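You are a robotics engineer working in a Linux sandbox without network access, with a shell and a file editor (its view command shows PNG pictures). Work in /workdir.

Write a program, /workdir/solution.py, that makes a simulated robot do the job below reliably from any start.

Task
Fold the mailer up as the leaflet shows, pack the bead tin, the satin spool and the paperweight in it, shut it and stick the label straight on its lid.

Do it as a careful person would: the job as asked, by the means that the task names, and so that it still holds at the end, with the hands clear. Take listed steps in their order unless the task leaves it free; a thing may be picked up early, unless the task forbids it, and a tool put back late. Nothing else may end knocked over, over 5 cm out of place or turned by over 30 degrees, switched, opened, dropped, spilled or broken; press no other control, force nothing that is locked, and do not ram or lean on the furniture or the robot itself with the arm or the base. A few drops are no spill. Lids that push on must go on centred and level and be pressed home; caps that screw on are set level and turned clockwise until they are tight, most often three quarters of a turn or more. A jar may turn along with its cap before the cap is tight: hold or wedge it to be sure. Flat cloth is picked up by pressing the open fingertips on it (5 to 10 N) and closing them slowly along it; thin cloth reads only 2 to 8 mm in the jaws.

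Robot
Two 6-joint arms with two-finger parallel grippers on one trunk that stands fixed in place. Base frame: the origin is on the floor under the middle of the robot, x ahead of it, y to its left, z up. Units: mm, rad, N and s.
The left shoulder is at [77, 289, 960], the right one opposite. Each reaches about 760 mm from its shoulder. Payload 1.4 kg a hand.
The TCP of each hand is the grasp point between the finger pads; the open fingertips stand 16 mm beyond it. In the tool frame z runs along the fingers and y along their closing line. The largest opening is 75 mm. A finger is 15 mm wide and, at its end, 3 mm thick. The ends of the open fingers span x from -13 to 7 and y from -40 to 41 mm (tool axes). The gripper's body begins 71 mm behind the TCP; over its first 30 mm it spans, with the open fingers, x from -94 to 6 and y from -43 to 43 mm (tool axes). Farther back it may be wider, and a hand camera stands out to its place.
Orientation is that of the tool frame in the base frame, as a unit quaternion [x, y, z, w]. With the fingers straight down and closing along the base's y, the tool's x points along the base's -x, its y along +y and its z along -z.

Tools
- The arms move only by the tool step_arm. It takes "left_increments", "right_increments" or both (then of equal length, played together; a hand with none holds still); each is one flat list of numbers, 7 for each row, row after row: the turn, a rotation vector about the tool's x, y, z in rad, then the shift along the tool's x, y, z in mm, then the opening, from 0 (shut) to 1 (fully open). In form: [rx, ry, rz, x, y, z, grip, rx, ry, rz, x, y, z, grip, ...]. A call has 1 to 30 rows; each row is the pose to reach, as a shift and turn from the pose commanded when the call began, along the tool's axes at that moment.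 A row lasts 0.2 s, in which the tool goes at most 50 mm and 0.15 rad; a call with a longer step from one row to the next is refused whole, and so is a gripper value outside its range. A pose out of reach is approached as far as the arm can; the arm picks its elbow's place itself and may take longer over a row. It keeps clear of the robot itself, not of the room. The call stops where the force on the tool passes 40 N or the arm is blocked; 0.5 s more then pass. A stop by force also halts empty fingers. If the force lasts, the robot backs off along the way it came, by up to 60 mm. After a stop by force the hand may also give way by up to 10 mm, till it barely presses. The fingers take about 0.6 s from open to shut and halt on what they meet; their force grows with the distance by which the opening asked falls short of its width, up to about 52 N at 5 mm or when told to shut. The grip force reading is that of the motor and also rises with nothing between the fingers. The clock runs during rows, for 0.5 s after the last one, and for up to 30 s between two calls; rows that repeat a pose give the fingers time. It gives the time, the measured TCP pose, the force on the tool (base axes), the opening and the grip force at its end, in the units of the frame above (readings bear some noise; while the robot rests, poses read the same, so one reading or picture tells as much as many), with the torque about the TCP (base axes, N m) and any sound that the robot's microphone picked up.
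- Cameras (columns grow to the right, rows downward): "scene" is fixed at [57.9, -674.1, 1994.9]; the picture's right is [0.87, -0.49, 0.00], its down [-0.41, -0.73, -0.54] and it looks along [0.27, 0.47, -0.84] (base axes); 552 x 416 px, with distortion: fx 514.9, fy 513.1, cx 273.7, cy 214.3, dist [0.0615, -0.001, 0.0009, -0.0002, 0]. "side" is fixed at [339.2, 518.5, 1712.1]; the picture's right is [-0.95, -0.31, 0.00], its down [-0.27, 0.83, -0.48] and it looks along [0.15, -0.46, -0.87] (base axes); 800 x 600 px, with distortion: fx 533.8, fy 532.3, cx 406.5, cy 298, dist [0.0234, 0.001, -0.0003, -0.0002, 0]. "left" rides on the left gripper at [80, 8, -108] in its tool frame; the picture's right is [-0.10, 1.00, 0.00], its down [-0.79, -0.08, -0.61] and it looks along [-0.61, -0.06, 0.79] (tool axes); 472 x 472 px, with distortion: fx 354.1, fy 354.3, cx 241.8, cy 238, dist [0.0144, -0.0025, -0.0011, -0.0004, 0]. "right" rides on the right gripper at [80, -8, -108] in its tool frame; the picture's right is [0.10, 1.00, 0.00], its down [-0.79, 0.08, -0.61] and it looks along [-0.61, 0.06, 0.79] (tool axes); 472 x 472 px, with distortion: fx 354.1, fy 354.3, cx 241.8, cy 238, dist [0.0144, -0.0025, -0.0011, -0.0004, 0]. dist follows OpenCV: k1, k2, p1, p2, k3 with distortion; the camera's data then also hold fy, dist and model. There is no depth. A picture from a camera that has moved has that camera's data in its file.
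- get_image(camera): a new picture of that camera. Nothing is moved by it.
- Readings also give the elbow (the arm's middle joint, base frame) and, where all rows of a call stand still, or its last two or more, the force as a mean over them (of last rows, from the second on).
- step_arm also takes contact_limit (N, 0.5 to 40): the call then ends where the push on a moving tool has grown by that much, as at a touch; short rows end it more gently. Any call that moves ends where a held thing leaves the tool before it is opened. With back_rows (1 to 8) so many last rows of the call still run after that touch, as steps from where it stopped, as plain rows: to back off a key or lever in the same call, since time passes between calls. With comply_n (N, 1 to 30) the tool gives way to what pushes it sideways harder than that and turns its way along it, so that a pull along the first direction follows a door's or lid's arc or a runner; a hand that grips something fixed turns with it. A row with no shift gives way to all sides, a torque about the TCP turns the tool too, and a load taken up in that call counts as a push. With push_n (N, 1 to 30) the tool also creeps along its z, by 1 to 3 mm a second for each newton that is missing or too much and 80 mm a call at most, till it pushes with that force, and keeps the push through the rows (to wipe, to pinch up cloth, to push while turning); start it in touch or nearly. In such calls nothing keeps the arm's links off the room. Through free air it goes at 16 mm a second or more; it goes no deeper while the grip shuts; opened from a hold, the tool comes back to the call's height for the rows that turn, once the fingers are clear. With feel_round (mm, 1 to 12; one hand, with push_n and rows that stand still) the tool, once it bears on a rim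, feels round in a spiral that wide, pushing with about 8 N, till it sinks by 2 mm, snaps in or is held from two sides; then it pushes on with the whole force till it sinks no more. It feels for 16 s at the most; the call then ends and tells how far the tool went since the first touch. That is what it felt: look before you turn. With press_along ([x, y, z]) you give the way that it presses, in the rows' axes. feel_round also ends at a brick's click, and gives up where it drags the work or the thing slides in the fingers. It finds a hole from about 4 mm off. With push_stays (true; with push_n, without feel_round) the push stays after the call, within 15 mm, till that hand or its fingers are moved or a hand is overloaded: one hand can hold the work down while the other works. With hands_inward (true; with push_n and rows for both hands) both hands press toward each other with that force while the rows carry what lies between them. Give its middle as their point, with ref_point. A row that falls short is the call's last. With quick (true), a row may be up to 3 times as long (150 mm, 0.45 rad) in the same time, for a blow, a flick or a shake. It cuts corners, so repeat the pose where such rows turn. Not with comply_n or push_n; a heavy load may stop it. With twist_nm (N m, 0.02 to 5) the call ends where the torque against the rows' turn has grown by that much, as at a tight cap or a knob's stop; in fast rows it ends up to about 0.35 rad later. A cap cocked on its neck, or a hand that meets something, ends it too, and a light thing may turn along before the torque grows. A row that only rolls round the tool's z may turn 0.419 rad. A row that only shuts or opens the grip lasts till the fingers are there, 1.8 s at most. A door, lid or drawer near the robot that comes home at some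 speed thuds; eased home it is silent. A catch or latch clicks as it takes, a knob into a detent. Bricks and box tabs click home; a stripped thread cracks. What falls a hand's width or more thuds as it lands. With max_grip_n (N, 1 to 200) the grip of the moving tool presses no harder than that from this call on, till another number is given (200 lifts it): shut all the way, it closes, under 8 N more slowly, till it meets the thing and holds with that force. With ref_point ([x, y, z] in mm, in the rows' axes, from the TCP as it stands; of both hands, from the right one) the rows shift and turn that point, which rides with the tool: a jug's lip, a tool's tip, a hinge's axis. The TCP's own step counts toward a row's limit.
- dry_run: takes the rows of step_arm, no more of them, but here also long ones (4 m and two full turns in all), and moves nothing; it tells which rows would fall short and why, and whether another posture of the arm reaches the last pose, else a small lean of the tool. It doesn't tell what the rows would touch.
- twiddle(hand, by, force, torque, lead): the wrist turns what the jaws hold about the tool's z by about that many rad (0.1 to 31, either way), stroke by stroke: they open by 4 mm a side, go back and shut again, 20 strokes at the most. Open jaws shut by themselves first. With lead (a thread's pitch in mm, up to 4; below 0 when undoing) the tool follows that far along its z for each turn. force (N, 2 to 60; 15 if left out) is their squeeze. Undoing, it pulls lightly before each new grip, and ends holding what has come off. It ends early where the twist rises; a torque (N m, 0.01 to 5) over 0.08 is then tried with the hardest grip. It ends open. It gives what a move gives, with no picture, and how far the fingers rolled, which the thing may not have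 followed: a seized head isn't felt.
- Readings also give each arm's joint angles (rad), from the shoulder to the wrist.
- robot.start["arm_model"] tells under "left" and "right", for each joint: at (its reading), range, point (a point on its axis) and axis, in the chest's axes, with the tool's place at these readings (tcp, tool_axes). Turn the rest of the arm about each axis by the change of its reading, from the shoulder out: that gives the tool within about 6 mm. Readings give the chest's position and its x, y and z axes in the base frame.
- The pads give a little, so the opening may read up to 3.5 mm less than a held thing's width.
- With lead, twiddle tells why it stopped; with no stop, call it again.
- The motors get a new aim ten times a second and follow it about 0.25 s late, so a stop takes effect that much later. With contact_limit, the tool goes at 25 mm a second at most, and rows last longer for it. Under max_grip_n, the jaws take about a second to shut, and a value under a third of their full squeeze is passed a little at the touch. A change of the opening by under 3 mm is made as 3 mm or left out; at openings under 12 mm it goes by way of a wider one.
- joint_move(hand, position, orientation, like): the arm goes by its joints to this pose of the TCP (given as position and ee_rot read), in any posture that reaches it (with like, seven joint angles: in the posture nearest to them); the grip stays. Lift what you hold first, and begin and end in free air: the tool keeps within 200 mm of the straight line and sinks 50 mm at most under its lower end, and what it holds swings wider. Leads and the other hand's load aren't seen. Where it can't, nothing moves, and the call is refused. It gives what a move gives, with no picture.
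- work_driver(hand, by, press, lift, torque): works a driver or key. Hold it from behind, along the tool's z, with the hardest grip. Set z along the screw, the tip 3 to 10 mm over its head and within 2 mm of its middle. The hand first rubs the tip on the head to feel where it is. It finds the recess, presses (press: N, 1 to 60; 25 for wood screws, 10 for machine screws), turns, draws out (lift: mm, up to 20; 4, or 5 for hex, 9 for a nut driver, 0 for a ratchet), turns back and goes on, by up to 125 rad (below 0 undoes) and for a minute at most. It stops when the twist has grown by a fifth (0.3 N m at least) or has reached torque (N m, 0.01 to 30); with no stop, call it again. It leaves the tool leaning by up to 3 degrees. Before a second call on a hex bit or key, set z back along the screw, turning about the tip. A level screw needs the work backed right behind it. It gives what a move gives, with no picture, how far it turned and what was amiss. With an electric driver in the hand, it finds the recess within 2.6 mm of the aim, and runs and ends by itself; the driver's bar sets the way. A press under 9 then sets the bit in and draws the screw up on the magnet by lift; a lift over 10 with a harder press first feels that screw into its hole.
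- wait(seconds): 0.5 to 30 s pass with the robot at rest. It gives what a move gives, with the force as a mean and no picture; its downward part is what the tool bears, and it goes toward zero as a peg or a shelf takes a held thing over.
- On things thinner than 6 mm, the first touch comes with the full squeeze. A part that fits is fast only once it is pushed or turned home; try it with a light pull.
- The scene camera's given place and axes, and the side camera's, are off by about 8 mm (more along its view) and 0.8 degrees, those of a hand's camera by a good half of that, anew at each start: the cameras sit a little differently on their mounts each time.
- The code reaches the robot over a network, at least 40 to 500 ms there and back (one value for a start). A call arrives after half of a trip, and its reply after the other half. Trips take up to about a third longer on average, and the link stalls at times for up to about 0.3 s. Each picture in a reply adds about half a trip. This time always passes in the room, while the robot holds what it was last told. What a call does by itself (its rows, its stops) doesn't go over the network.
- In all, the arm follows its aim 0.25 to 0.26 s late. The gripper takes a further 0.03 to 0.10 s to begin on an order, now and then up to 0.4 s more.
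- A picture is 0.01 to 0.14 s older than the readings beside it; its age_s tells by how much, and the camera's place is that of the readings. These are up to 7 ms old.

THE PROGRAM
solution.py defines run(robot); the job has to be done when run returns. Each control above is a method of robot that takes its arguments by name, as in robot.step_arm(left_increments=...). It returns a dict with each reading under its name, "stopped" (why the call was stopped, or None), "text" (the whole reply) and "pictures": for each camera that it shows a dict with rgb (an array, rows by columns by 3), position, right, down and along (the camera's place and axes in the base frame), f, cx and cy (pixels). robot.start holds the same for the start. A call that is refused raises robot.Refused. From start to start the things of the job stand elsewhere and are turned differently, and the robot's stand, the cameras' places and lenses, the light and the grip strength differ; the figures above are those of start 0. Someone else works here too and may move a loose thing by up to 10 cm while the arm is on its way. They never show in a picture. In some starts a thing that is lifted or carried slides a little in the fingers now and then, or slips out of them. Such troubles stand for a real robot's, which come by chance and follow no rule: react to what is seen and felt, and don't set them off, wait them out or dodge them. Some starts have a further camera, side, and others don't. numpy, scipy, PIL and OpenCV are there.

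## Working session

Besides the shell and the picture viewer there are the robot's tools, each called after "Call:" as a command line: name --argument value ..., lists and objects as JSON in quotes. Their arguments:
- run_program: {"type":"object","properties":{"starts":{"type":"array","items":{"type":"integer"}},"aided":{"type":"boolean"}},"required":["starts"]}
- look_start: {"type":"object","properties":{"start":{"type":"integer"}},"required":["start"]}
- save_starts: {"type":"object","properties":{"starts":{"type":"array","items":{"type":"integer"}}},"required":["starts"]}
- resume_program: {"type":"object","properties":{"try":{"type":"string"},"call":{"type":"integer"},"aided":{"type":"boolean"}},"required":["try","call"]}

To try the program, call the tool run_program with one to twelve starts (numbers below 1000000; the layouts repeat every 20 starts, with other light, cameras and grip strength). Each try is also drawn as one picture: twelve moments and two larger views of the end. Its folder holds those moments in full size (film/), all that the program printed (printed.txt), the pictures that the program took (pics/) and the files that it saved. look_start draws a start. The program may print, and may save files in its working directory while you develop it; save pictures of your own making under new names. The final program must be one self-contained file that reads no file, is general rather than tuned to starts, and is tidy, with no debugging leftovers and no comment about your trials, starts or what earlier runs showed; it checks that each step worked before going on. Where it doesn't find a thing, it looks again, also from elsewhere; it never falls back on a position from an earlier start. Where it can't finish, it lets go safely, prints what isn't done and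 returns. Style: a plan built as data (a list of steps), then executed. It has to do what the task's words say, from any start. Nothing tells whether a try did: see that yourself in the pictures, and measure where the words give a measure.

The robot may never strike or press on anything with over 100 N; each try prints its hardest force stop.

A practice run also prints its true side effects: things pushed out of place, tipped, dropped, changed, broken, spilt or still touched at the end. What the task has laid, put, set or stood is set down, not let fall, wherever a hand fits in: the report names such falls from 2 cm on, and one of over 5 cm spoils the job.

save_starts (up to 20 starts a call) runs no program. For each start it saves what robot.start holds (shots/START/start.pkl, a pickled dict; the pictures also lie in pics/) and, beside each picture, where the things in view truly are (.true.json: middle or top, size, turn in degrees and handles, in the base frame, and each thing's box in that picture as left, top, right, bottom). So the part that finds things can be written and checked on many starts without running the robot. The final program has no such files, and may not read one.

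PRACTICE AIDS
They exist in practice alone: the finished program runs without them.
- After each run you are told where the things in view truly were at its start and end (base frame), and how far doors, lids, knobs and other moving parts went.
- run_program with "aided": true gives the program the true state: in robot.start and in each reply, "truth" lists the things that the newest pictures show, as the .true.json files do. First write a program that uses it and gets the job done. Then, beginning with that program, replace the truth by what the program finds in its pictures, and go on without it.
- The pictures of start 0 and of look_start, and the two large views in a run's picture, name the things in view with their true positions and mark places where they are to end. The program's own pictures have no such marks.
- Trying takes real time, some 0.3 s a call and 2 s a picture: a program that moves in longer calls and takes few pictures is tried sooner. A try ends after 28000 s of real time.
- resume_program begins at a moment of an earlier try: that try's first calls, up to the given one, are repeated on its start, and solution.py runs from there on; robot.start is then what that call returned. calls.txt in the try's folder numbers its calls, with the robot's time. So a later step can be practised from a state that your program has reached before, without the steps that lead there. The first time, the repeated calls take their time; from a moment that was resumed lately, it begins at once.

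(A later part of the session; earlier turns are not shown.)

```bash
cd /workdir; cat src/80_plan.py src/90_run.py src/40_job.py; cat build.sh sum.sh lg.sh
```

```text
    # ------------------------------------------------------------ working through the plan

    def near(self, place):
        if place is self.box:
            return True
        off = self.box.p - place.p
        return abs(off[0]) < 15 and abs(off[1]) < 45 and abs(wrap(self.box.yaw - place.yaw)) < 8

    def attempt(self, step):
        """Slide the mailer to the first of the step's places that leaves the hands room, and do the step."""
        here, options, first = self.box, [], self.tries[step.name] // 2
        for i in range(len(step.places)):
            place = step.places[(first + i) % len(step.places)]
            place = here if place is HERE else self.free_place(*place)
            self.box = here if self.near(place) else place
            if all(self.box is not option[3] for option in options):
                options.append((*step.way(self), place, self.box))
                LOG('  option', place and place.p[:2], place and round(place.yaw), round(options[-1][0], 1))
            self.box = here
            if options[-1][0] <= step.fair:
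                break
        cost, action, place, _ = min(options, key=lambda option: option[0])
        if not self.near(place):
            for _ in range(3):
                if not self.near(place):
                    self.shift(place)
            cost, action = step.way(self)
        if cost > 60:
            raise Failed("the hands have no room for it")
        action()

    def work(self, steps):
        """Do each step till it is seen to be done, having made good what it needs."""
        for step in steps:
            while not step.done(self, self.tries[step.name]):
                if self.tries[step.name] >= step.tries:
                    raise Unfinished(f"could not {step.name}")
                self.work(step.needs)
                LOG('##', step.name, self.tries[step.name], 'call', self.robot.n)
                try:
                    self.attempt(step)
                except (Failed, self.robot.Refused) as trouble:
                    print(f"{step.name}: {trouble}"); LOG('!! ', step.name, trouble)
                    self.let_go()
                self.tries[step.name] += 1
                if "set up" in self.done:
                    self.look()

    def rolled(self, side):
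        return self.angles[side + " wall top"] + self.angles[side + " inner wall"]

    def locked(self, side):
        return self.angles[side + " outer wall"] >= 82 and self.rolled(side) >= 165


# ---------------------------------------------------------------- the plan

HERE = None
# done(job, tries) tells whether the step has worked; way(job) gives how tight it is and the action. places are those
# (x, y, yaw) that the mailer may be slid to for it, fair is the tightness at which a place is taken without more ado.
Step = namedtuple("Step", "name done way places fair needs tries", defaults=([HERE], 12, (), 5))

ASKEW = [(370, 40, -25), (345, 40, -25), (400, 40, 0), (370, 40, 25)]
EARS = {"right back": [HERE, (390, 160, -10), (400, 120, 0), (375, 100, -18)], "left back": [HERE, (400, 40, 20), (385, 20, 10), (400, 100, 28)],
        "right front": [HERE, (400, 120, 15), (385, 120, 0)], "left front": [HERE, (400, 40, 0), (385, 40, -12)]}
SQUARE = {"right": [(397, 200, -10), (408, 160, -10), (385, 200, 5), (410, 60, -15), (390, 0, 20), (372, -40, 20), (400, 120, 20)],
          "left": [(380, 60, -20), (385, 160, -10), (395, 0, -20), (380, -50, -24), (400, -100, 12), (405, -40, 18), (360, 100, -20)]}
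NEAR = [(360, 40, 0), (380, 40, -12), (380, 40, 12)]
PACKING = [(360, 70, -28), (345, 40, -35), (375, 40, -15)]
LABELLING = [(385, 100, -25), (385, 100, -40), (385, 100, 0), (385, 100, 20)]


def bent(panel, angle):
    """Card springs back, so a little less is asked for after each try."""
    return lambda job, tries: job.angles[panel] >= angle - 2 * tries


def noted(what):
    return lambda job, tries: what in job.done


def ear_steps(*sides):
    return [Step(f"fold in the {ear} ear", bent(ear + " ear", 80), partial(Job.fold_ear, ear=ear + " ear"), EARS[ear], 11)
            for end in ("back", "front") for side in sides for ear in [f"{side} {end}"]]


def side_steps(side):
    places = SQUARE[side]
    start = Step(f"crease the {side} side", lambda job, tries: job.rolled(side) >= 25 - tries, partial(Job.start_side, side=side), [HERE, *places], 15)
    walls = [Step("square the back wall", bent("back wall", 86), Job.raise_back, [HERE, *places, *ASKEW], 20, tries=7),
             Step("square the front wall", bent("front wall", 86), Job.raise_front, [HERE, *places, *ASKEW], 14, tries=7)]
    roll = Step(f"roll the {side} side", lambda job, tries: job.locked(side), partial(Job.roll_side, side=side), places, 10,
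                [start, *ear_steps(side), *walls])
    click = Step(f"lock the {side} tabs", lambda job, tries: job.locked(side) and (side + " tabs" in job.done or tries >= 3),
                 partial(Job.pinch_side, side=side), [HERE, *places], 14, [roll])
    return [roll, click, Step(f"seat the {side} tabs", lambda job, tries: job.locked(side) and side + " seated" in job.done,
                              partial(Job.seat, side=side), [HERE, *places], 14, [roll, click])]


FLAPS = [Step("fold the tuck flap", bent("tuck", 62), Job.fold_tuck, NEAR, 30),
         *[Step(f"fold the {side} wing", bent(side + " lid wing", 88), partial(Job.fold_wing, side=side), NEAR, 20) for side in SIDES]]
PLAN = [Step("find the things", noted("set up"), Job.set_up, tries=3),
        Step("start the back wall", bent("back wall", 22), partial(Job.start_wall, end="back"), ASKEW),
        Step("start the front wall", bent("front wall", 30), partial(Job.start_wall, end="front"), ASKEW),
        Step("lift the front wall", bent("front wall", 70), Job.raise_front, ASKEW),
        Step("lift the back wall", bent("back wall", 52), Job.lift_back, ASKEW),
        Step("raise the back wall", bent("back wall", 86), Job.raise_back, ASKEW),
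        Step("raise the front wall", bent("front wall", 86), Job.raise_front, ASKEW),
        *ear_steps("right", "left"), *side_steps("right"), *side_steps("left"),
        *[Step(f"pack the {name}", noted(name), partial(Job.pack, name=name, y=y, layer=layer), PACKING, 20)
          for name, y, layer in (("paperweight", 33, 0), ("satin spool", -33, 0), ("bead tin", 33, 1))],
        *FLAPS,
        Step("shut the lid", bent("lid", 86), Job.shut, LABELLING, 14, FLAPS),
        Step("lay the label on the lid", noted("label"), Job.lay_label, LABELLING, 24),
        Step("press the label on", noted("label pressed"), Job.press_label)]


def run(robot):
    job = Job(robot)
    for i, step in enumerate(PLAN):
        try:
            job.work([step])
        except (Unfinished, Failed, robot.Refused) as trouble:
            job.let_go()
            print(f"Stopped: {trouble}. Not done: {'; '.join(step.name for step in PLAN[i:])}.")
            return
    print("The mailer is folded, packed, shut and labelled.")


# ---------------------------------------------------------------- the job

class Job(Machine):
    """What is known of the things, and the steps that are done to them."""

    def __init__(self, robot):
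        super().__init__(robot)
        self.box = None             # the mailer's pose
        self.angles = dict.fromkeys(PANELS, 0.0)
        self.stirred = set()        # the panels that have been worked on since the last look
        self.edge = None            # the table's near edge
        self.things = {}            # what else stands on the table, as something to keep clear of
        self.items = {}             # the poses of the tops of the things to pack, and of the label
        self.fixed = {}             # the fixed cameras' true places
        self.woods = {}             # how each camera shows the bare table
        self.rests = {}
        self.holder, self.down = None, 0    # the hand that pins the mailer, and how hard
        self.done = set()           # what has been done that no look can tell
        self.tries = Counter()
#!/bin/bash
# build.sh exp.py [run checkpoint] : library + dev helpers + experiment
cd /workdir; cat src/[0-8]*.py dev/help.py "$1" > solution.py
if [ -n "$2" ]; then python3 - "$2" "$3" >> solution.py <<'P'
import sys,pickle,base64,zlib,glob
f=glob.glob(f'runs/{sys.argv[1]}*/ck_{sys.argv[2]}.pkl');assert len(f)==1,f
b=open(f[0],'rb').read();print('\nRESUME =',repr(base64.b64encode(zlib.compress(b))))
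print('resume',f[0].split('/')[1],'call',pickle.loads(b)['n'],file=sys.stderr)
P
fi
python3 -m py_compile solution.py
#!/bin/bash
# sum.sh run : one line a step
cd /workdir; for d in $(ls -d runs/$1* 2>/dev/null || echo $1); do echo "== $d"; python3 - $d <<'P'
import sys,re
out=[];cur=None
for l in open(sys.argv[1]+'/log.txt'):
    l=l.rstrip()
    if l.startswith('##'):
        cur=[re.sub(r' call ','@',l[3:]).replace('the ','').replace('fold in ','').replace(' 0@','@'),[], '']; out.append(cur); prev=globals().get('st',{})
    elif cur is None: continue
    elif l.startswith('  option'): cur[1].append('c'+l.split()[-1].split('.')[0])
    elif l.startswith(' shift'): cur[1].append(l.split()[-2][:2].upper())
    elif 'heard' in l: cur[1].append('<'+l.split('heard:')[1].split("'")[0].strip()[:30]+'>')
    elif l.startswith(('!!','STOP','   travel','END','Traceback','  seen')) or 'Error' in l: cur[1].append(re.sub(r' +',' ',l.strip()).replace('seen ','')[:110])
    elif l.startswith('  state'):
        st=dict((k,int(v.rstrip('?'))) for k,v in (w.split('=') for w in l.split()[1:]))
        cur[2]=' '.join(f'{k}={st.get(k,0)}' for k in {**prev,**st} if abs(st.get(k,0)-prev.get(k,0))>2)
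print('; '.join(f"{a} {' '.join(b)} > {c}" for a,b,c in out[int(__import__('os').environ.get('F',1)):]))
P
done
#!/bin/bash
# lg.sh rundir pattern [lines] : the log of one step
cd /workdir; d=$(ls -d runs/$1* | head -1); awk -v p="$2" '/^##/{on=($0~p)} on' $d/log.txt | grep -vE "call [0-9]+ \[.stops so far[^]]*\] None" | sed -E "s/np.float64//g; s/([0-9]\.[0-9])[0-9]{4,}/\1/g; s/,74[0-9] (-?[0-9]+) t0/ \1/; s/ op0.0//; s/\[ +/[/g; s/  +/ /g" | grep -vE "${X:-^ (look|lag|slide)}" | cut -c1-${W:-190} | head -${3:-40}
```

```bash
cd /workdir; cat src/20_arm.py src/30_blank.py; cat dev/help.py dev/e1.py dev/x1.py
```

```text
# ---------------------------------------------------------------- arms

TIP = vec(0, 0, 16)                 # the fingertips, from the TCP
PAD = vec(0, 0, -11)                # where the pads bear, from the fingertips
OPENING = 75.0
PINS = 60.0, 32.0                   # the openings of a hand that holds the mailer down
STICTION = vec(2, 6, 4, 4, 4, 4) / 1000       # how far each joint stays behind its aim
STIFFNESS = vec(75, 75, 72, 15.5, 11, 10) * 1000    # of the motors, in N mm a rad
FLEX = vec(2, 0.8, 2.2, 5, 9, 10) / 1e6             # of the links, which the readings don't show, in rad a N mm
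BACKLASH = vec(2, 1, 0, 0, 0.3, 0.3) / 1000   # how far each link stays behind its motor
# What is calibrated, as (expected value, spread): joint zeros; turn and shift of the camera's mount; turn and shift of
# the arm's foot; give of the joints under the arm's weight.
ARM_PRIOR = np.array([(0, .03)] * 3 + [(0, .07)] * 3 + [(0, .005)] * 3 + [(0, 3.5)] * 3 + [(0, .01), (-.015, .015), (0, .03)]
                     + [(0, 20)] * 3 + [(.006, .005), (.025, .012), (.13, .05), (.22, .08)]).T


class Press:
    """A force that the hand is to exert at a point given from the fingertips, in the hand's axes."""

    def __init__(self, force=(0, 0, 0), at=(0, 0, 0), torque=(0, 0, 0)):
        self.force, self.at, self.torque = np.array([force, at, torque], float)

    def wrench(self, pose):
        return np.r_[self.force, np.cross(pose.R @ self.at, self.force) + self.torque]


class Key:
    """One moment of a stroke: the fingertips' pose and opening, what they press with, the panels' angles then, and
    by how many degrees the touch is aslant to the way that the panel goes."""

    def __init__(self, pose, opening, press=Press(), angles=None, slant=0.0):
        self.pose, self.opening, self.press, self.angles, self.slant = pose, opening, press, angles, slant
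        self.holds = False          # whether the fingertip must be found to hold an edge here
        self.pinch = False          # whether the fingers are to shut here
        self.firm = False           # whether the fingertips must have got here before they go on
        self.peak = False           # whether the stroke has done its work here

    def shifted(self, d):
        return Key(self.pose.shifted(d), self.opening, angles=self.angles)

    def aimed(self, off):
        return Key(self.pose.shifted(off), self.opening, self.press, self.angles)

    def backed(self, distance):
        return self.shifted(-distance * self.pose.R[:, 2])


class Arm:
    """Kinematics of one arm, as its motors read them and as they truly are."""

    def __init__(self, start, name):
        model = start["arm_model"][name]
        chest = Pose(start["chest position"], np.array(start["chest axes"]).T)
        self.name, self.side = name, 1 if name == "left" else -1
        self.joints = [i for i, a in enumerate(model["axis"]) if np.any(a)]
        self.zero, self.limits = np.array(model["at"])[self.joints], np.array(model["range"])[self.joints]
        self.limits[2, 0] = max(self.limits[2, 0], 0.3)      # the elbow is never to be straight
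        self.points = chest(model["point"])[self.joints]
        self.axes = unit(np.array(model["axis"])[self.joints] @ chest.R.T)
        self.cross = np.array([np.cross(np.eye(3), a) for a in self.axes])
        self.tool = chest * Pose(model["tcp"], Rotation.from_matrix(np.array(model["tool_axes"]).T).as_matrix())
        self.mount = self.tool.inv() * Camera(start["pictures"][name]).pose
        self.errors = ARM_PRIOR[0].copy()
        self.q = self.zero.copy()           # as last read
        self.aim = self.zero.copy()         # where the joints should be
        self.sent = self.tool               # the pose last commanded
        self.drift = np.zeros(6)            # which way each joint last went, -1 to 1
        self.grip = 1.0
        self.astray = False                 # whether a stop has left the commanded pose in doubt
        self.load = 0.0                     # the radius of what the fingers carry
        self.wrench = np.zeros(6)           # the force and torque that the hand is told to exert

    def chain(self, q):
        """TCP place and axes, joint places and joint axes, for any array of joint readings."""
        R, t = np.eye(3), np.zeros(3)
        points, axes = np.empty(q.shape + (3,)), np.empty(q.shape + (3,))
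        d = (q - self.zero)[..., None, None]
        turns = np.eye(3) + np.sin(d) * self.cross + (1 - np.cos(d)) * (self.cross @ self.cross)
        for j in range(6):
            points[..., j, :], axes[..., j, :] = R @ self.points[j] + t, R @ self.axes[j]
            R = R @ turns[..., j, :, :]
            t = points[..., j, :] - R @ self.points[j]
        return R @ self.tool.p + t, R @ self.tool.R, points, axes

    def true_chain(self, q, drift=0.0, errors=None):
        """The same for the true arm, with the fingertips' place for the TCP's."""
        e = self.errors if errors is None else errors
        p, R, points, axes = self.chain(q)
        load = np.zeros(q.shape)
        for centre, last, mass in ((points[..., 2, :], 2, 1.5), (points[..., 3, :], 3, 1.2), (p - R @ vec(44, 0, 110), 5, 1)):
            arm = centre[..., None, :] - points[..., :last, :]
            load[..., :last] += mass * (arm[..., 0] * axes[..., :last, 1] - arm[..., 1] * axes[..., :last, 0]) / 1000
        p, R, points, axes = self.chain(q + e[:6] + load * np.r_[0, e[18:22], 0] - drift * BACKLASH)
        foot, about = exp_rot(e[12:15]), vec(380, 100, TABLE)
        shift = about - foot @ about + e[15:18]
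        return (p + R @ TIP) @ foot.T + shift, foot @ R, points @ foot.T + shift, axes @ foot.T

    def true_mount(self, errors=None):
        """The camera, from the fingertips."""
        e = self.errors if errors is None else errors
        return Pose(self.mount.p + e[9:12] - TIP, exp_rot(e[6:9]) @ self.mount.R)

    def torques(self, q, wrench):
        tip, _, points, axes = self.true_chain(q)
        return (np.cross(axes, tip[..., None, :] - points) * wrench[..., None, :3] + axes * wrench[..., None, 3:]).sum(axis=-1)

    def give(self, q, wrench):
        """How far the joints' aims must lead for the hand to exert this."""
        return self.torques(q, wrench) * (1 / STIFFNESS + FLEX)

    @property
    def pose(self):
        return Pose(*self.true_chain(self.q - FLEX * self.torques(self.q, self.wrench), self.drift)[:2])

    @property
    def felt(self):
        """The force that the fingertips exert, from how far the joints are behind their aims."""
        torques = (self.aim + self.give(self.aim, self.wrench) - self.q) * STIFFNESS
        levers = self.torques(self.q, np.eye(6)[:3]).T
        weights = 1 / (STICTION * STIFFNESS + 0.1 * np.abs(torques))
        return np.linalg.lstsq(levers * weights[:, None], torques * weights, rcond=None)[0]

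    @property
    def goal(self):
        return Pose(*self.true_chain(self.aim)[:2])

    def solve(self, poses, q=None):
        """Joint readings that bring the fingertips to these poses, and how far each is from the joints' ends."""
        p, R = np.array([a.p for a in poses]), np.array([a.R for a in poses])
        q = np.broadcast_to(self.aim if q is None else q, (len(poses), 6)).copy()
        size, busy = np.full(len(q), np.inf), np.arange(len(q))
        for _ in range(40):
            at, axes_at, points, axes = self.true_chain(q[busy])
            miss = np.c_[(p[busy] - at) / 200, log_rot(R[busy] @ axes_at.swapaxes(1, 2))]
            before, size[busy] = size[busy], np.linalg.norm(miss, axis=1)
            J = np.concatenate([np.cross(axes, at[:, None] - points) / 200, axes], axis=2)
            damping = (1e-4 + 0.05 * size[busy])[:, None, None] * np.eye(6)
            step = np.linalg.solve(J @ J.swapaxes(1, 2) + damping, J @ miss[..., None])[..., 0]
            q[busy] += step / np.maximum(1, np.abs(step).max(axis=1, keepdims=True) / 0.4)
            busy = busy[(size[busy] > 2e-4) & (size[busy] < 0.97 * before)]
            if not len(busy):
                break
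        room = np.minimum(q - self.limits[:, 0], self.limits[:, 1] - q)
        return q, np.where(size < 2e-3, room.min(axis=1), -1.0)

    def posture(self, poses):
        """Solve from the arm's usual posture, turned towards each pose."""
        d = np.array([a.p for a in poses]) - self.points[0]
        q = np.tile(vec(0, 0.7, 1.4, 0.9, 1.57, 0), (len(poses), 1))
        q[:, 0] = np.arctan2(d[:, 1], d[:, 0]) * self.axes[0, 2]
        return self.solve(poses, q)

    def nearest(self, pose, q):
        """Joint readings, off their ends, that bring the fingertips to a pose with the hand leaning as little as may be."""
        def miss(q):
            p, R = self.true_chain(q)[:2]
            return np.r_[p - pose.p, 40 * log_rot(pose.R @ R.T)]

        bounds = (self.limits + (0.04, -0.04)).T
        fit = least_squares(miss, np.clip(q, *bounds), bounds=bounds)
        if np.linalg.norm(fit.fun) > 10:
            raise Failed(f"the {self.name} hand cannot reach {pose.p.round()}")
        return fit.x

    def line(self, *stops, step=30.0, swing=7.0):
        """Rows along straight lines. A stop is a pose, or else an opening in mm or a Press for the poses after it."""
        poses, grips, wrenches, last, grip, wrench, press = [], [], [], self.goal, self.grip, self.wrench, None
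        for stop in stops:
            if isinstance(stop, Press):
                press = stop
            elif not isinstance(stop, Pose):
                grip = min(1.0, stop / OPENING)
            else:
                after = wrench if press is None else press.wrench(stop)
                angle = np.degrees(np.linalg.norm(log_rot(last.R.T @ stop.R)))
                n = int(np.ceil(max(np.linalg.norm(stop.p - last.p) / step, angle / swing, np.abs(after - wrench)[:3].max() / 4, 1e-3)))
                poses += [last.towards(stop, (i + 1) / n) for i in range(n)]
                grips += [grip] * n
                wrenches += list(np.linspace(wrench, after, n + 1)[1:])
                last, wrench = stop, after
        q, room = self.posture(poses)
        for i in np.nonzero(room < 0.04)[0]:
            q[i] = self.nearest(poses[i], q[i - 1] if i else self.aim)
        return list(zip(q, grips, wrenches))

    def sweep(self, pose, opening=None):
        """Rows that turn the joints evenly to a pose."""
        (q,), (room,) = self.posture([pose])
        return self.sweep_joints(q if room > 0.04 else self.nearest(pose, q), opening=opening)

    def sweep_joints(self, *stops, opening=None, pace=0.075):
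        """Rows that turn the joints evenly through these readings, easing off and in. The opening changes on the way."""
        grip, path = self.grip if opening is None else min(1.0, opening / OPENING), np.array([self.aim, *stops])
        gone = np.r_[0, np.cumsum((np.abs(np.diff(path, axis=0)) * vec(1, 1, 1, 0.8, 0.8, 0.7)).max(axis=1) + 1e-6)]
        t = np.linspace(0, 1, 4 + int(gone[-1] / pace))[1:]
        way = np.transpose([np.interp(t * t * (3 - 2 * t) * gone[-1], gone, j) for j in path.T])
        return [(q, grip if share > 0.45 else self.grip, np.zeros(6)) for q, share in zip(way, t)]

    def commands(self, rows):
        """The TCP poses to send for these rows: ahead of their aims by what the joints stick and give."""
        out, aim, drift, last = [], self.aim, self.drift, self.sent
        for q, grip, wrench in rows:
            drift = np.clip(drift + (q - aim) / 0.002, -1, 1)
            pose = Pose(*self.chain(np.clip(q + drift * STICTION + self.give(q, wrench), *(self.limits + (0.015, -0.015)).T))[:2])
            n = int(max(np.linalg.norm(pose.p - last.p) / 48, np.linalg.norm(log_rot(last.R.T @ pose.R)) / 0.145)) + 1
            out += [(last.towards(pose, (i + 1) / n), grip, q, drift, wrench) for i in range(n)]
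            aim, last = q, pose
        return out


class Machine:
    """The robot: plays rows on both arms and keeps their state."""

    def __init__(self, robot):
        self.robot, self.reply, self.clicks = robot, robot.start, 0
        self.left, self.right = self.arms = [Arm(robot.start, name) for name in ("left", "right")]
        self.read(robot.start)

    def read(self, reply):
        self.reply = reply
        for arm in self.arms:
            tcp = Pose(reply[arm.name + "_position"], Rotation.from_quat(reply[arm.name + "_ee_rot"]).as_matrix())
            arm.q = np.array(reply[arm.name + "_joint angles"])[arm.joints]
            p, R, points, axes = arm.chain(arm.q)
            J = np.c_[np.cross(axes, p - points) / 0.1, axes / 0.001].T
            miss = np.r_[(tcp.p - p) / 0.1, log_rot(tcp.R @ R.T) / 0.001]
            arm.q += np.linalg.solve(J.T @ J + np.eye(6) / 0.001 ** 2, J.T @ miss)
            arm.tcp, arm.opening = tcp, reply[arm.name + "_opening"]
            arm.force = np.array(reply[arm.name + "_contact_force"])

    def play(self, rows, **options):
        """Play {arm: rows} together; the shorter list waits at its end."""
        plans = {arm: arm.commands(r) for arm, r in rows.items()}
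        count = max(map(len, plans.values()))
        for first in range(0, count, 30):
            args = {}
            for arm, plan in plans.items():
                part = (plan + plan[-1:] * count)[first:min(count, first + 30)]
                steps = [(arm.sent.inv() * pose, grip) for pose, grip, *_ in part]
                args[arm.name + "_increments"] = [float(v) for s, grip in steps for v in (*log_rot(s.R), *s.p, grip)]
                arm.sent, arm.grip, arm.aim, arm.drift, arm.wrench = part[-1]
            self.read(self.robot.step_arm(**args, **options))
            short = re.search(r"out of reach.*?row (\d+)", self.reply["text"])
            self.clicks += self.reply["text"].partition("heard:")[2].split("\n")[0].count("click")
            if self.reply["stopped"] or short:
                for arm, plan in plans.items():
                    arm.sent, arm.aim, arm.wrench, arm.astray = arm.tcp, arm.q.copy(), np.zeros(6), True
                    if not self.reply["stopped"]:
                        arm.sent, arm.grip, arm.aim, arm.drift, arm.wrench = plan[min(len(plan) - 1, max(0, first + int(short[1]) - 2))]
                if "held thing left" in str(self.reply["stopped"]):
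                    raise Slipped(self.reply["stopped"])
                raise Failed(f"the arm stopped short: {self.reply['stopped'] or 'out of reach'}")

    def move(self, arm, *stops, step=30.0, swing=7.0, **options):
        self.play({arm: arm.line(*stops, step=step, swing=swing)}, **options)

    def press_on(self, arm, *stops, **options):
        """A move in which what the fingers touch may leave them."""
        with suppress(Slipped):
            self.move(arm, *stops, **options)

    def regain(self, arm):
        """After a stop, make sure of the pose that is commanded."""
        if arm.astray:
            pose = Pose(*arm.chain(np.clip(arm.q, *(arm.limits + (0.05, -0.05)).T))[:2])
< truncated lines 268-376 >
...])) - pixels[::3]) * normals[::3]).sum(axis=1) / 3)
        if ends is not None:
            out.append((views[0][2].at(mount).project(FINGER_ENDS) - ends).ravel() / 0.15)
        return np.concatenate(out)

    fit = least_squares(misfit, (arm.errors - ARM_PRIOR[0]) / ARM_PRIOR[1], max_nfev=10)
    arm.errors = ARM_PRIOR[0] + fit.x * ARM_PRIOR[1]
    return 3 * np.sqrt(np.mean(fit.fun[len(arm.errors):] ** 2))


import pickle, os, base64, zlib, traceback
np.set_printoptions(precision=1, suppress=True, linewidth=200)
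RESUME = None
PARTS = 3
T0, CAP = __import__('time').time(), 62
def LOG(*a):
    if a[0] == '##' and __import__('time').time() - T0 > 60 * CAP: raise Unfinished('time cap')
    print(*a, file=open('log.txt', 'a'))
class Proxy:
    def __init__(s, r, n=0):
        s.r, s.n, s.start, s.Refused = r, n, r.start, r.Refused; s.mark = 0; s.truth = {}; s.fresh = set(); s.note(r.start); s.npic = 0
    def note(s, r):
        if 'truth' in r:
            s.fresh = {t['name'] for t in r['truth']}
            for t in r['truth']: s.truth[t['name']] = dict(t, seen=s.n)
    def __getattr__(s, k):
        def f(*a, **kw):
            r = getattr(s.r, k)(*a, **kw); s.n += 1; s.note(r)
            if k == 'get_image': s.lastpic = r
            if 'text' in r:
                odd = [l for l in r['text'].split('\n') if l and not l.startswith(('t:', 'left_', 'right_', 'chest', 'left joints', 'right joints', 'taken', 'stops so far'))]
                if odd or r.get('stopped'): LOG('   call', s.n, odd, r.get('stopped'))
            return r
        return f
def _plain(o):
    if isinstance(o, Pose): return ('__pose', o.p, o.R)
    if isinstance(o, Camera): return None
    if isinstance(o, Slab): return ('__slab', _plain(vars(o)))
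    if isinstance(o, dict): return {k: _plain(v) for k, v in o.items() if not isinstance(k, Arm)}
    if isinstance(o, list): return [_plain(v) for v in o]
    return o
def _rich(o):
    if isinstance(o, tuple) and len(o) == 2 and isinstance(o[0], str) and o[0] == '__slab':
        b = Slab.__new__(Slab); vars(b).update(_rich(o[1])); return b
    if isinstance(o, tuple) and len(o) == 3 and isinstance(o[0], str) and o[0] == '__pose': return Pose(o[1], o[2])
    if isinstance(o, dict): return {k: _rich(v) for k, v in o.items()}
    if isinstance(o, list): return [_rich(v) for v in o]
    return o
def state(j):
    return dict(n=j.robot.n, job=_plain({k: v for k, v in vars(j).items() if k not in ('robot', 'reply', 'left', 'right', 'arms')}), arms=[_plain(vars(a)) for a in j.arms])
def ckpt(j, name):
    pickle.dump(state(j), open(f'ck_{name}.pkl', 'wb')); LOG('== ckpt', name, 'call', j.robot.n, 't', j.reply['t'])
def load_state(j, S):
    j.arms = []
    for d in S['arms']:
        a = Arm.__new__(Arm); a.wrench = np.zeros(6); a.load = 0.0; vars(a).update(_rich(d)); a.limits[2, 0] = .3; j.arms.append(a)
    j.angles = dict.fromkeys(PANELS, 0.0); j.things = {}; j.down = 0; j.clicks = 0
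    j.left, j.right = j.arms; vars(j).update(_rich(S['job']))
def begin(robot):
    if RESUME is None:
        j = Job(Proxy(robot)); j.resumed = False; return j
    S = pickle.loads(zlib.decompress(base64.b64decode(RESUME)))
    j = Job.__new__(Job); j.robot = Proxy(robot, S['n']); load_state(j, S); j.resumed = True
    j.reply = robot.start if 't' in robot.start else {'t': 0}
    return j
SHORT = {'left': 'L', 'right': 'R', 'front': 'f', 'back': 'b', 'wall': 'w', 'ear': 'e', 'outer': 'o', 'inner': 'i', 'top': 't', 'lid': 'lid', 'wing': 'wg'}
def hinges(j):
    T = j.robot.truth
    if 'mailer' not in T: return ''
    m = T['mailer']
    return "M%.0f,%.0f,%.0f" % tuple(m['centre']) + f" {m['yaw']+90:.0f} t{m['tilt']} " + ' '.join(''.join(SHORT.get(w, w) for w in n.split()[1:]) + f"={t['now']:.1f}" for n, t in T.items() if 'now' in t and n in j.robot.fresh and changed(n, t['now']))
_was = {}
def changed(n, v):
    if abs(v - _was.get(n, 0)) < .9: return False
    _was[n] = v; return True
def show(j, tag, *arms):
    if tag == 'off': j.robot.mark = j.robot.n
    s = ''
    for a in arms:
        B = j.box.inv(); s += f" {a.name[0]} at{B(a.pose.p)} err{B.R @ (a.pose.p - a.goal.p)} felt{B.R @ a.felt} op{a.opening}"
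    LOG(f'{j.robot.n} {tag}{s} | {hinges(j)}'.replace('[ ', '[').replace('  ', ' '))
def snap(j, tag, *names):
    out = []
    for n in names or ('side',):
        c = j.picture(n); im = c.rgb
        if n in j.fixed:
            u, v = c.at(j.fixed[n]).project(j.box((30, 0, 50))); r = c.focal[0] * 260 / np.linalg.norm(j.fixed[n].p - j.box.p); k = 236 / r
            im = cv2.warpAffine(im, np.array([[k, 0, 236 - k * u], [0, k, 236 - k * v]]), (472, 472), flags=cv2.INTER_CUBIC)
        cv2.imwrite(f's{j.robot.n:03d}_{tag}_{n}.png', im[..., ::-1]); out.append(c)
    LOG(f'{j.robot.n} snap {tag} | {hinges(j)}')
    return out
def run(robot):
    j = begin(robot)
    try:
        experiment(j)
    except Exception:
        LOG(traceback.format_exc()[-900:]); print('EXC')
def tru(j, name):
    return j.robot.truth['mailer ' + name]['now']
def sync(j):
    """box pose from the truth (the model's frame is off the true one by a fixed pose)"""
    m = j.robot.truth['mailer']; T = flat(*m['centre'][:2], m['yaw'] + 90)
    if not hasattr(j, 'off'): j.off = j.box * T.inv()
    j.box = j.off * T
    for n, t in j.robot.truth.items():
        if 'now' in t and t['seen'] >= j.robot.mark: j.angles[n[7:].replace(' flap', '').replace('lid tuck','tuck')] = t['now']
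def slide_to(j, x, y, yaw):
    for _ in range(3):
        sync(j); T = j.off * flat(x, y, yaw); D = j.box.inv() * T
        if np.linalg.norm(D.p) < 12 and abs(D.yaw) < 4: break
        j.slide(T)
        if MOCK: break
    sync(j)
MOCK = False
LAYOUTS = [([473, 375, -3], [479, -275, -8]), ([316, 414, -6], [378, -198, 14]), ([380, 499, 4], [388, -188, 157]), ([433, 442, -23], [382, -226, 15]), ([407, 473, -7], [390, -173, 14]), ([422, 376, -17], [450, -258, 9]), ([467, 346, -11], [420, -302, 3]), ([371, 490, 2], [297, -200, -4]), ([314, 480, -26], [359, -187, -12]), ([464, 511, -30], [463, -103, 0]), ([373, 363, 13], [370, -294, 8]), ([374, 392, -7], [361, -253, 2]), ([413, 430, 10], [455, -244, 155]), ([498, 459, -29], [474, -177, 18]), ([408, 413, -17], [398, -209, 16]), ([474, 324, 5], [427, -343, 0]), ([389, 331, 23], [328, -302, 4]), ([381, 425, 34], [303, -222, -16]), ([432, 378, -24], [430, -289, 3]), ([338, 528, -5], [374, -119, 7])]
def true_things(j, n):
    f, b = LAYOUTS[n % 20]; off = getattr(j, 'off', Pose())
    j.things = dict(feeder=block(off * flat(*f), 62, 62, 76), board=block(off * flat(*b), 130, 60, 28))
def pname(n): return n[7:].replace(' flap', '')
def sync(j):
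    m = j.robot.truth['mailer']; T = flat(*m['centre'][:2], m['yaw'] + 90)
    if not hasattr(j, 'off'): j.off = j.box * T.inv()
    j.box = j.off * T
    seen = {pname(n): t for n, t in j.robot.truth.items() if 'now' in t and t['seen'] >= j.robot.mark}
    for n, t in seen.items(): j.angles[n] = t['now']
    def up(n): return [] if n == 'floor' else [n] + up(PANELS[n][0])
    miss = sorted({p for n in seen for p in up(n)} - set(seen))
    if miss:
        def f(v):
            P = panel_poses(T, {**j.angles, **dict(zip(miss, v))}); out = [(v - [j.angles[k] for k in miss]) * .05]
            for n, t in seen.items():
                o = np.array(PANELS[n][3]); out.append(P[n]((*(o.min(0) + o.max(0)) / 2, 1.1)) - t['centre'])
            return np.concatenate(out)
        j.angles.update(zip(miss, least_squares(f, [j.angles[k] for k in miss], loss='soft_l1').x))
    LOG('  state', ' '.join(''.join(SHORT.get(w, w) for w in n.split()) + f"={a:.0f}" + '?' * (n not in seen) for n, a in j.angles.items() if abs(a) > 3))
def S(j,tag,ck=False,**mock):
    snap(j,tag); sync(j)
    if MOCK: j.angles.update({k.replace('_',' '):v for k,v in mock.items()})
    if ck: ckpt(j,tag)
DEEP=False
def adopt(j, n):
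    j.robot.n = n
    if not MOCK: j.read(j.robot.start)
    for a in j.arms:
        if not MOCK: a.sent, a.aim, a.grip = a.tcp, a.q.copy(), a.opening / 75
        a.wrench = np.zeros(6)

def true_items(j):
    T = j.robot.truth
    if MOCK: T = {t['name']: t for t in __import__('json').load(open('/workdir/shots/14/pics/000_scene.true.json'))['things']}
    j.items = {n: j.off * flat(*T[n]['centre'][:2], T[n]['yaw'], T[n]['foot_top_z'][1]) for n in ('bead tin', 'satin spool', 'paperweight', 'label') if n in T}
def items_in_box(j):
    T = j.robot.truth
    if not MOCK: LOG('  items', [(n, j.box.inv()(j.off(T[n]['centre'])), T[n]['yaw'], T[n]['tilt']) for n in ('bead tin', 'satin spool', 'paperweight', 'label') if n in j.robot.fresh])
def zoom(j, tag, at, r=110, *names):
    for n in names or ('side',):
        c = j.picture(n); u, v = c.at(j.fixed[n]).project(at); k = 236 / (c.focal[0] * r / np.linalg.norm(j.fixed[n].p - at))
        cv2.imwrite(f's{j.robot.n:03d}_{tag}_{n}.png', cv2.warpAffine(c.rgb, np.array([[k, 0, 236 - k * u], [0, k, 236 - k * v]]), (472, 472), flags=cv2.INTER_CUBIC)[..., ::-1])
    label_state(j, tag)
def label_state(j, tag):
    if not MOCK and 'label' in j.robot.fresh:
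        t = j.robot.truth['label']; LOG('  label', tag, {k: v for k, v in t.items() if k not in ('name', 'box', 'seen')}, 'in box', j.box.inv()(j.off(t['centre'])), round(t['yaw'] + 90 + j.off.yaw - j.box.yaw, 1))
def look(j, arm, target, d, pitch, yaw):
    R = hand(yaw) @ turn(Y, pitch); M = arm.true_mount()
    j.travel(arm, Pose(np.array(target, float) - R @ (M.p + d * M.R[:, 2]), R), 75); j.settle()

# ---- final-architecture helpers
JOB = None
PARTS = 99
def solid_error(name, pose):
    T = JOB.robot.truth if JOB else {}
    if name not in T or not hasattr(JOB, 'off'): return ''
    t = T[name]; P = JOB.off.inv() * pose
    return 'err', P.p[:2] - t['centre'][:2], round(wrap(P.yaw - t['yaw'], 90), 1)
def true_state(j):
    k = copy.copy(j); k.angles = dict(j.angles); sync(k); j.off = k.off
    return k.box, k.angles
TRUST = False
SEE = getattr(Job, 'estimate', None)
def nm(n): return ''.join(SHORT.get(w, w) for w in n.split())
def dev_estimate(j, cameras):
    aided = 'mailer' in j.robot.truth
    j.looks = getattr(j, 'looks', 0) + 1
    D = dict(prior=state(j), cams=[(n, j.robot.n - len(cameras) + 1 + i, c.pose.p, c.pose.R) for i, (n, c) in enumerate(zip(('left', 'right', *j.fixed), cameras))])
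    if aided:
        mark = j.robot.n - len(cameras) + 1; m = j.robot.truth['mailer']; box = j.off * flat(*m['centre'][:2], m['yaw'] + 90)
        T = {pname(n): t['now'] for n, t in j.robot.truth.items() if 'now' in t and t['seen'] >= mark}
        D.update(box=(box.p, box.R), angles={**j.angles, **T}, truth=j.robot.truth, mark=mark)
    if not MOCK:
        pickle.dump(D, open(f'look_{j.looks:02d}.pkl', 'wb')); SEE(j, cameras)
    else: mock_effects(j)
    LOG('  state', ' '.join(f"{nm(n)}={a:.0f}" for n, a in j.angles.items() if abs(a) > 3))
    if aided:
        d = box.inv() * j.box; odd = [f"{nm(n)}!{a:.0f}" for n, a in T.items() if abs(j.angles[n] - a) > (3.5 if n in ('front wall', 'back wall') else 7) and not ('top' in n or 'inner' in n)]
        for s in SIDES:
            a, b = T.get(s + ' wall top'), T.get(s + ' inner wall')
            if a is not None and b is not None and (abs(a + b - j.rolled(s)) > 12 or a + b > 150 and a < 78): odd.append(f"{nm(s)}roll!{a:.0f}+{b:.0f}")
        if np.linalg.norm(d.p[:2]) > 4 or abs(d.yaw) > 2: odd.append(f"box!{d.p[0]:.0f},{d.p[1]:.0f},{d.yaw:.0f}")
        if m['tilt'] > 3: odd.append(f"tilt{m['tilt']}")
        if odd: LOG('  seen', *odd)
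    LOG(f'  look {j.looks} call {j.robot.n} box', j.box.p[:2], round(j.box.yaw), 'cpu', round(__import__('time').process_time()), __import__('time').strftime('%M:%S'))
    st = j.stirred; j.stirred = set(); pickle.dump(state(j), open(f'ck_{j.looks}.pkl', 'wb')); j.stirred = st
Job.estimate = dev_estimate
def mock_effects(j):
    A = j.angles
    for n in A: A[n] = np.float64(A[n]) + (.01 if n != 'floor' else 0)
    for n in j.stirred - {'floor'}:
        if n in ('front wall', 'back wall') and A[n] > 80: A[n] = 90
        if 'ear' in n and A[n] < 60: A[n] = 0
        if 'ear' in n and A[n] > 60: A[n] = 86
    if 'lid' in j.stirred and A['lid'] < 80: A['lid'] = 0
_find_blank = Job.find_blank
def dev_find_blank(j):
    out = _find_blank(j)
    if 'mailer' in j.robot.truth:
        m = j.robot.truth['mailer']; j.off = j.box * flat(*m['centre'][:2], m['yaw'] + 90).inv(); LOG(' off', j.off(m['centre']) - m['centre'], round(j.off.yaw, 1))
    return out
Job.find_blank = dev_find_blank
def zoom(j, tag, at, r=110, *names):
    if MOCK: return
    for n in names or [list(j.fixed)[-1]]:
        c = j.view(n); u, v = c.project(at); k = 236 / (c.focal[0] * r / np.linalg.norm(c.pose.p - at))
        cv2.imwrite(f's{j.robot.n:03d}_{tag}_{n}.png', cv2.warpAffine(c.rgb, np.array([[k, 0, 236 - k * u], [0, k, 236 - k * v]]), (472, 472), flags=cv2.INTER_CUBIC)[..., ::-1])
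    label_state(j, tag)
ZOOM = False
def whole(j, until=None):
    global JOB
    JOB = j
    j.stage = getattr(j, 'stage', 0); j.tries = Counter(j.tries)
    if j.resumed: j.cameras = j.views()
    for j.stage in range(j.stage, len(PLAN)):
        if PLAN[j.stage].name == until: break
        try: j.work([PLAN[j.stage]])
        except (Unfinished, Failed) as e:
            LOG('STOP', e); print('STOP', e); j.let_go(); return
    LOG('END cpu', round(__import__('time').process_time())); print('END', sum(j.tries.values()), 'tries', j.reply['t'])

def experiment(j):
    whole(j)

def tabs(j, tag, arm, side='right'):
    T = j.robot.truth; g = lambda n: (T['mailer %s %s' % (side, n)]['now'], '' if 'mailer %s %s' % (side, n) in j.robot.fresh else '?')
    B = j.box.inv(); (w, a), (i, b), (o, c) = g('wall top'), g('inner wall'), g('outer wall')
    LOG(f"T {tag} wt{w}{a} iw{i}{b} sum{w+i:.1f} ow{o}{c} op{arm.opening} ff{j.reply[arm.name+'_finger_force']} at{B(arm.pose.p)} f{B.R @ arm.felt}".replace('[ ', '[').replace('  ', ' '))
def mv(j, arm, *stops, **k):
    try: return j.move(arm, *stops, **k)
    except Slipped: LOG('T slipped'); return ''
def entered(j): return tru(j, 'right wall top') > 72.3 and tru(j, 'right wall top') + tru(j, 'right inner wall') > 178
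def nibble(j, arm):
    def hold(tag, n=8, op=0.0, **k): mv(j, arm, op, *[arm.goal] * n, **k); tabs(j, tag, arm)
    mv(j, arm, 0.0, Press(), *[arm.goal] * 6, max_grip_n=200); tabs(j, 'full', arm)
    hold('ease', 4, max_grip_n=4)
    for f, g in ((0, 4), (4, 4), (4, 4), (7, 4), (7, 4), (7, 10), (9, 10), (9, 16)):
        at = Pose(arm.pose.p, arm.goal.R)
        rock = [at * hinge(PAD, Y, a) for a in (6, -6, 6, -6, 0)]
        mv(j, arm, 0.0, Press(-f * Z), *rock, swing=3, max_grip_n=g); tabs(j, f'rock{f},{g}', arm)
        if arm.pose.p[2] < TABLE + 12: break
    mv(j, arm, Press(), *[Pose(arm.pose.p, arm.goal.R)] * 2)
    hold('end', 6, 14.0, max_grip_n=200)
    raise Unfinished('exp')
Job.nibble = nibble
def experiment(j):
    j.tries = Counter(j.tries); j.cameras = []
    j.roll_side('right')[1]()
```

```bash
cd /workdir; ./lg.sh 091_start39 'roll the right side 0' 70; ./lg.sh 091_start32 'roll the right side 0' 60
```

```text
## roll the right side 0 call 546
 pin left [-57. 44.5 43.5] 22 [0. 0.9 -0.5] [0.1 -0.5 -0.9] twist 0.0 (16, 'tuck')
 stroke ['right inner wall', 'right wall top', 'right outer wall', 'right front ear', 'right back ear'] ((14.9), 8) ((15.8), 'tuck') [(16, 'tuck', 8), (14, 'stand', 2), (13, 'front wall', 4)
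 option [397. 200.] -10 1.1
550 pin l at[-56.3 45.8 41.8] err[0.6 1.3 -1.6] felt[-0.4 -0.2 -7.3] op2.7 | M401,212 -9 
552 [2, 11] r at[-4.5 -218.5 6.8] err[0.5 -2.7 2.7] felt[0.3 2.3 -2.2] op14.1 | M401,212 -9 
567 [91, 86] r at[-9.8 -79.7 31.3] err[0.1 4.1 9.5] felt[0.6 2.5 -2.7] op16.5 | M402,213 -8 Rwt=78.9 Row=90.4 Riw=88.2 Rbe=90.8
568 pinch r at[-8.8 -83. 32. ] err[1.1 0.9 10.2] felt[0.8 1.3 -2.5] op8.7 | M402,213 -8 Rfe=89.5 Rwt=69.5 Riw=110.6 Rbe=89.5 fw=85.8
570 rock r at[-9.6 -83.4 35.6] err[-0.7 -0.4 3.5] felt[0.2 0.4 -0.9] op8.6 | M402,213,744 -8 t3 Low=0.9 Rwt=68.5 Riw=111.5 fw=88.4
571 rock r at[-10.6 -82.1 35.7] err[-1. 1.3 0.1] felt[0. -0. -3.9] op8.6 | M402,213,743 -8 t2 Rwt=67.2 Riw=112.8
572 rock r at[-11. -82. 35.4] err[-0.3 0.1 -0.2] felt[-0.2 -0. -3.8] op8.6 | M402,213,743 -9 t2 
573 rock r at[-11. -81.2 34.2] err[-0. 0.9 -1.3] felt[-0.9 -0.7 -4.1] op8.6 | M402,213 -9 Rwt=65.1 Riw=114.8 fw=86.4
574 rock r at[-8.7 -82.1 33. ] err[2.3 -0.9 -1.2] felt[0.1 0.1 -8. ] op8.6 | M402,213 -9 
577 off | M402,213 -9 Rfe=87.4 Rwt=52.4 Row=51.9 Riw=64.2 Rbe=88.0
 state fw=85 bw=90 Lfe=89 Lbe=88 Llidwg=8 Rfe=89 Rbe=86 Row=51 Rwt=57 Riw=58
## roll the right side 0 call 515
 pin left [-55.6 12.5 43.5] 22 [-0. -0.9 0.5] [0. -0.5 -0.9] twist 0.0 (5, 'left front ear')
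 stroke ['right inner wall', 'right wall top', 'right outer wall', 'right front ear', 'right back ear'] ((-3.6), 3) ((-3.6), 'board') [(-4, 'board', 3), (-4, 'board', 4), (-4, 'board', 5), (
 option [397. 100.] -10 19.6
 pin left [-55.6 44.5 43.5] 22 [0. 0.9 -0.5] [0. -0.5 -0.9] twist 0.0 (2, 'other arm')
 stroke ['right inner wall', 'right wall top', 'right outer wall', 'right front ear', 'right back ear'] ((-2.4), 7) ((-2.4), 'board') [(-2, 'board', 7), (-2, 'board', 8), (-5, 'board', 1), (
 option [385. 100.] 5 18.5
 pin left [-55.6 44.5 43.5] 22 [0. 0.9 -0.5] [0. -0.5 -0.9] twist 0.0 (4, 'other arm')
 pin left [-55.6 44.5 43.5] 22 [0. 0.9 -0.5] [0. -0.5 -0.9] twist 0.0 (3, 'other arm')
 pin left [-55.6 44.5 43.5] 22 [0. 0.9 -0.5] [0. -0.5 -0.9] twist 0.0 (5, 'other arm')
 pin left [-55.6 44.5 43.5] 22 [0. 0.9 -0.5] [0. -0.5 -0.9] twist 0.0 (5, 'other arm')
 stroke ['right inner wall', 'right wall top', 'right outer wall', 'right front ear', 'right back ear'] ((3.4), 5) ((6.3), 'front wall') [(18, 'tuck', 8), (13, 'front wall', 2), (11, 'front 
 option [400. 80.] 20 12.5
 pin left [-55.6 44.5 43.5] 22 [0. 0.9 -0.5] [0. -0.5 -0.9] twist 0.0 (2, 'other arm')
 pin left [-55.6 44.5 43.5] 22 [0. 0.9 -0.5] [0. -0.5 -0.9] twist 0.0 (1, 'other arm')
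 pin left [-55.6 44.5 43.5] 22 [0. 0.9 -0.5] [0. -0.5 -0.9] twist 0.0 (2, 'other arm')
 pin left [-55.6 44.5 43.5] 22 [0. 0.9 -0.5] [0. -0.5 -0.9] twist 0.0 (3, 'other arm')
 pin left [-55.6 44.5 43.5] 22 [0. 0.9 -0.5] [0. -0.5 -0.9] twist 0.0 (3, 'other arm')
 stroke ['right inner wall', 'right wall top', 'right outer wall', 'right front ear', 'right back ear'] ((1.3), 1) ((5.0), 'tuck') [(19, 'tuck', 8), (13, 'front wall', 2), (11, 'front wall',
 option [382. 90.] 20 14.6
 pin left [-55.6 44.5 43.5] 22 [0. 0.9 -0.5] [0. -0.5 -0.9] twist 0.0 (4, 'other arm')
 pin left [-55.6 44.5 43.5] 22 [0. 0.9 -0.5] [0. -0.5 -0.9] twist 0.0 (4, 'other arm')
 pin left [-55.6 44.5 43.5] 22 [0. 0.9 -0.5] [0. -0.5 -0.9] twist 0.0 (3, 'other arm')
 pin left [-55.6 44.5 43.5] 22 [0. 0.9 -0.5] [0. -0.5 -0.9] twist 0.0 (5, 'other arm')
 stroke ['right inner wall', 'right wall top', 'right outer wall', 'right front ear', 'right back ear'] ((3.7), 5) ((6.3), 'front wall') [(19, 'tuck', 8), (13, 'front wall', 2), (11, 'front 
 option [400. 100.] 20 12.3
 best_key 0.3 left [-55.5 2.8 42.4] [-0. 1. 0.3 1. -0. 0. 0. 0.3 -1. ]
 shift [400. 100.] 20 drag 0
520 pinched l at[-55.4 3.7 43. ] err[0.3 -0.9 0.8] felt[0.2 0.1 -0.9] op2.7 | M403,108 -9 
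521 dragged l at[-49.8 -24.9 43.1] err[-0.5 0.2 0.9] felt[-0.3 -0. 0.2] op2.7 | M404,107 21 fw=87.6 bw=88.6
 state fw=87 bw=88 Lfe=90 Lbe=87 Rfe=87 Rbe=85 Rwt=15 Riw=15
 pin left [-56.4 44.5 43.5] 22 [0. 0.9 -0.5] [0. -0.5 -0.9] twist 0.0 (4, 'other arm')
 pin left [-56.4 44.5 43.5] 22 [0. 0.9 -0.5] [0. -0.5 -0.9] twist 0.0 (4, 'other arm')
 pin left [-56.4 44.5 43.5] 22 [0. 0.9 -0.5] [0. -0.5 -0.9] twist 0.0 (5, 'other arm')
 pin left [-56.4 44.5 43.5] 22 [0. 0.9 -0.5] [0. -0.5 -0.9] twist 0.0 (2, 'other arm')
 pin left [-56.4 44.5 43.5] 22 [0. 0.9 -0.5] [0. -0.5 -0.9] twist 0.0 (3, 'other arm')
 stroke ['right inner wall', 'right wall top', 'right outer wall', 'right front ear', 'right back ear'] ((4.2), 1) ((12.7), 'tuck') [(21, 'front wall', 8), (14, 'front wall', 2), (13, 'tuck'
533 pin l at[-53.6 43.4 44.2] err[2.8 -1.1 0.7] felt[-0.1 -0.1 -8.4] op2.7 | M404,107 21 
535 [1, 10] r at[-9. -221.7 4.5] err[0. -5. 6.6] felt[0.7 1.3 -1.8] op14.1 | M404,107 21 
 call 547 ['stopped in row 2 (right hand): the held thing left the tool; the commanded pose is now the measured one'] stopped in row 2 (right hand): the held thing left the tool; the command
551 [91, 86] r at[-16.6 -79.1 30.9] err[-3. 7.7 5.2] felt[2.4 1.6 -3.9] op17.4 | M405,108 22 Riw=83.0 fw=86.4 Rwt=82.9 Row=89.9 Rbe=89.5
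552 pinch r at[-15.6 -84.3 31.8] err[-1.9 2.5 6.2] felt[2.6 0.5 -4. ] op8.4 | M405,108 22 Riw=110.4 Rwt=69.7
 call 554 ['heard: click, click'] None
554 rock r at[-15.7 -83.8 32.2] err[-0.3 1.2 0.7] felt[0. 0.1 -0.3] op9.3 | M405,108,742 22 t1 Riw=100.5 Rwt=79.9
557 off | M405,108,742 22 t1 Riw=99.3 fw=87.4
 resync [0. -0.3 -0.1]
 resync [0.1 -0.1 -0.1]
 state fw=87 bw=88 Lfe=90 Lbe=87 Rfe=90 Rbe=90 Row=90 Rwt=90 Riw=90
```

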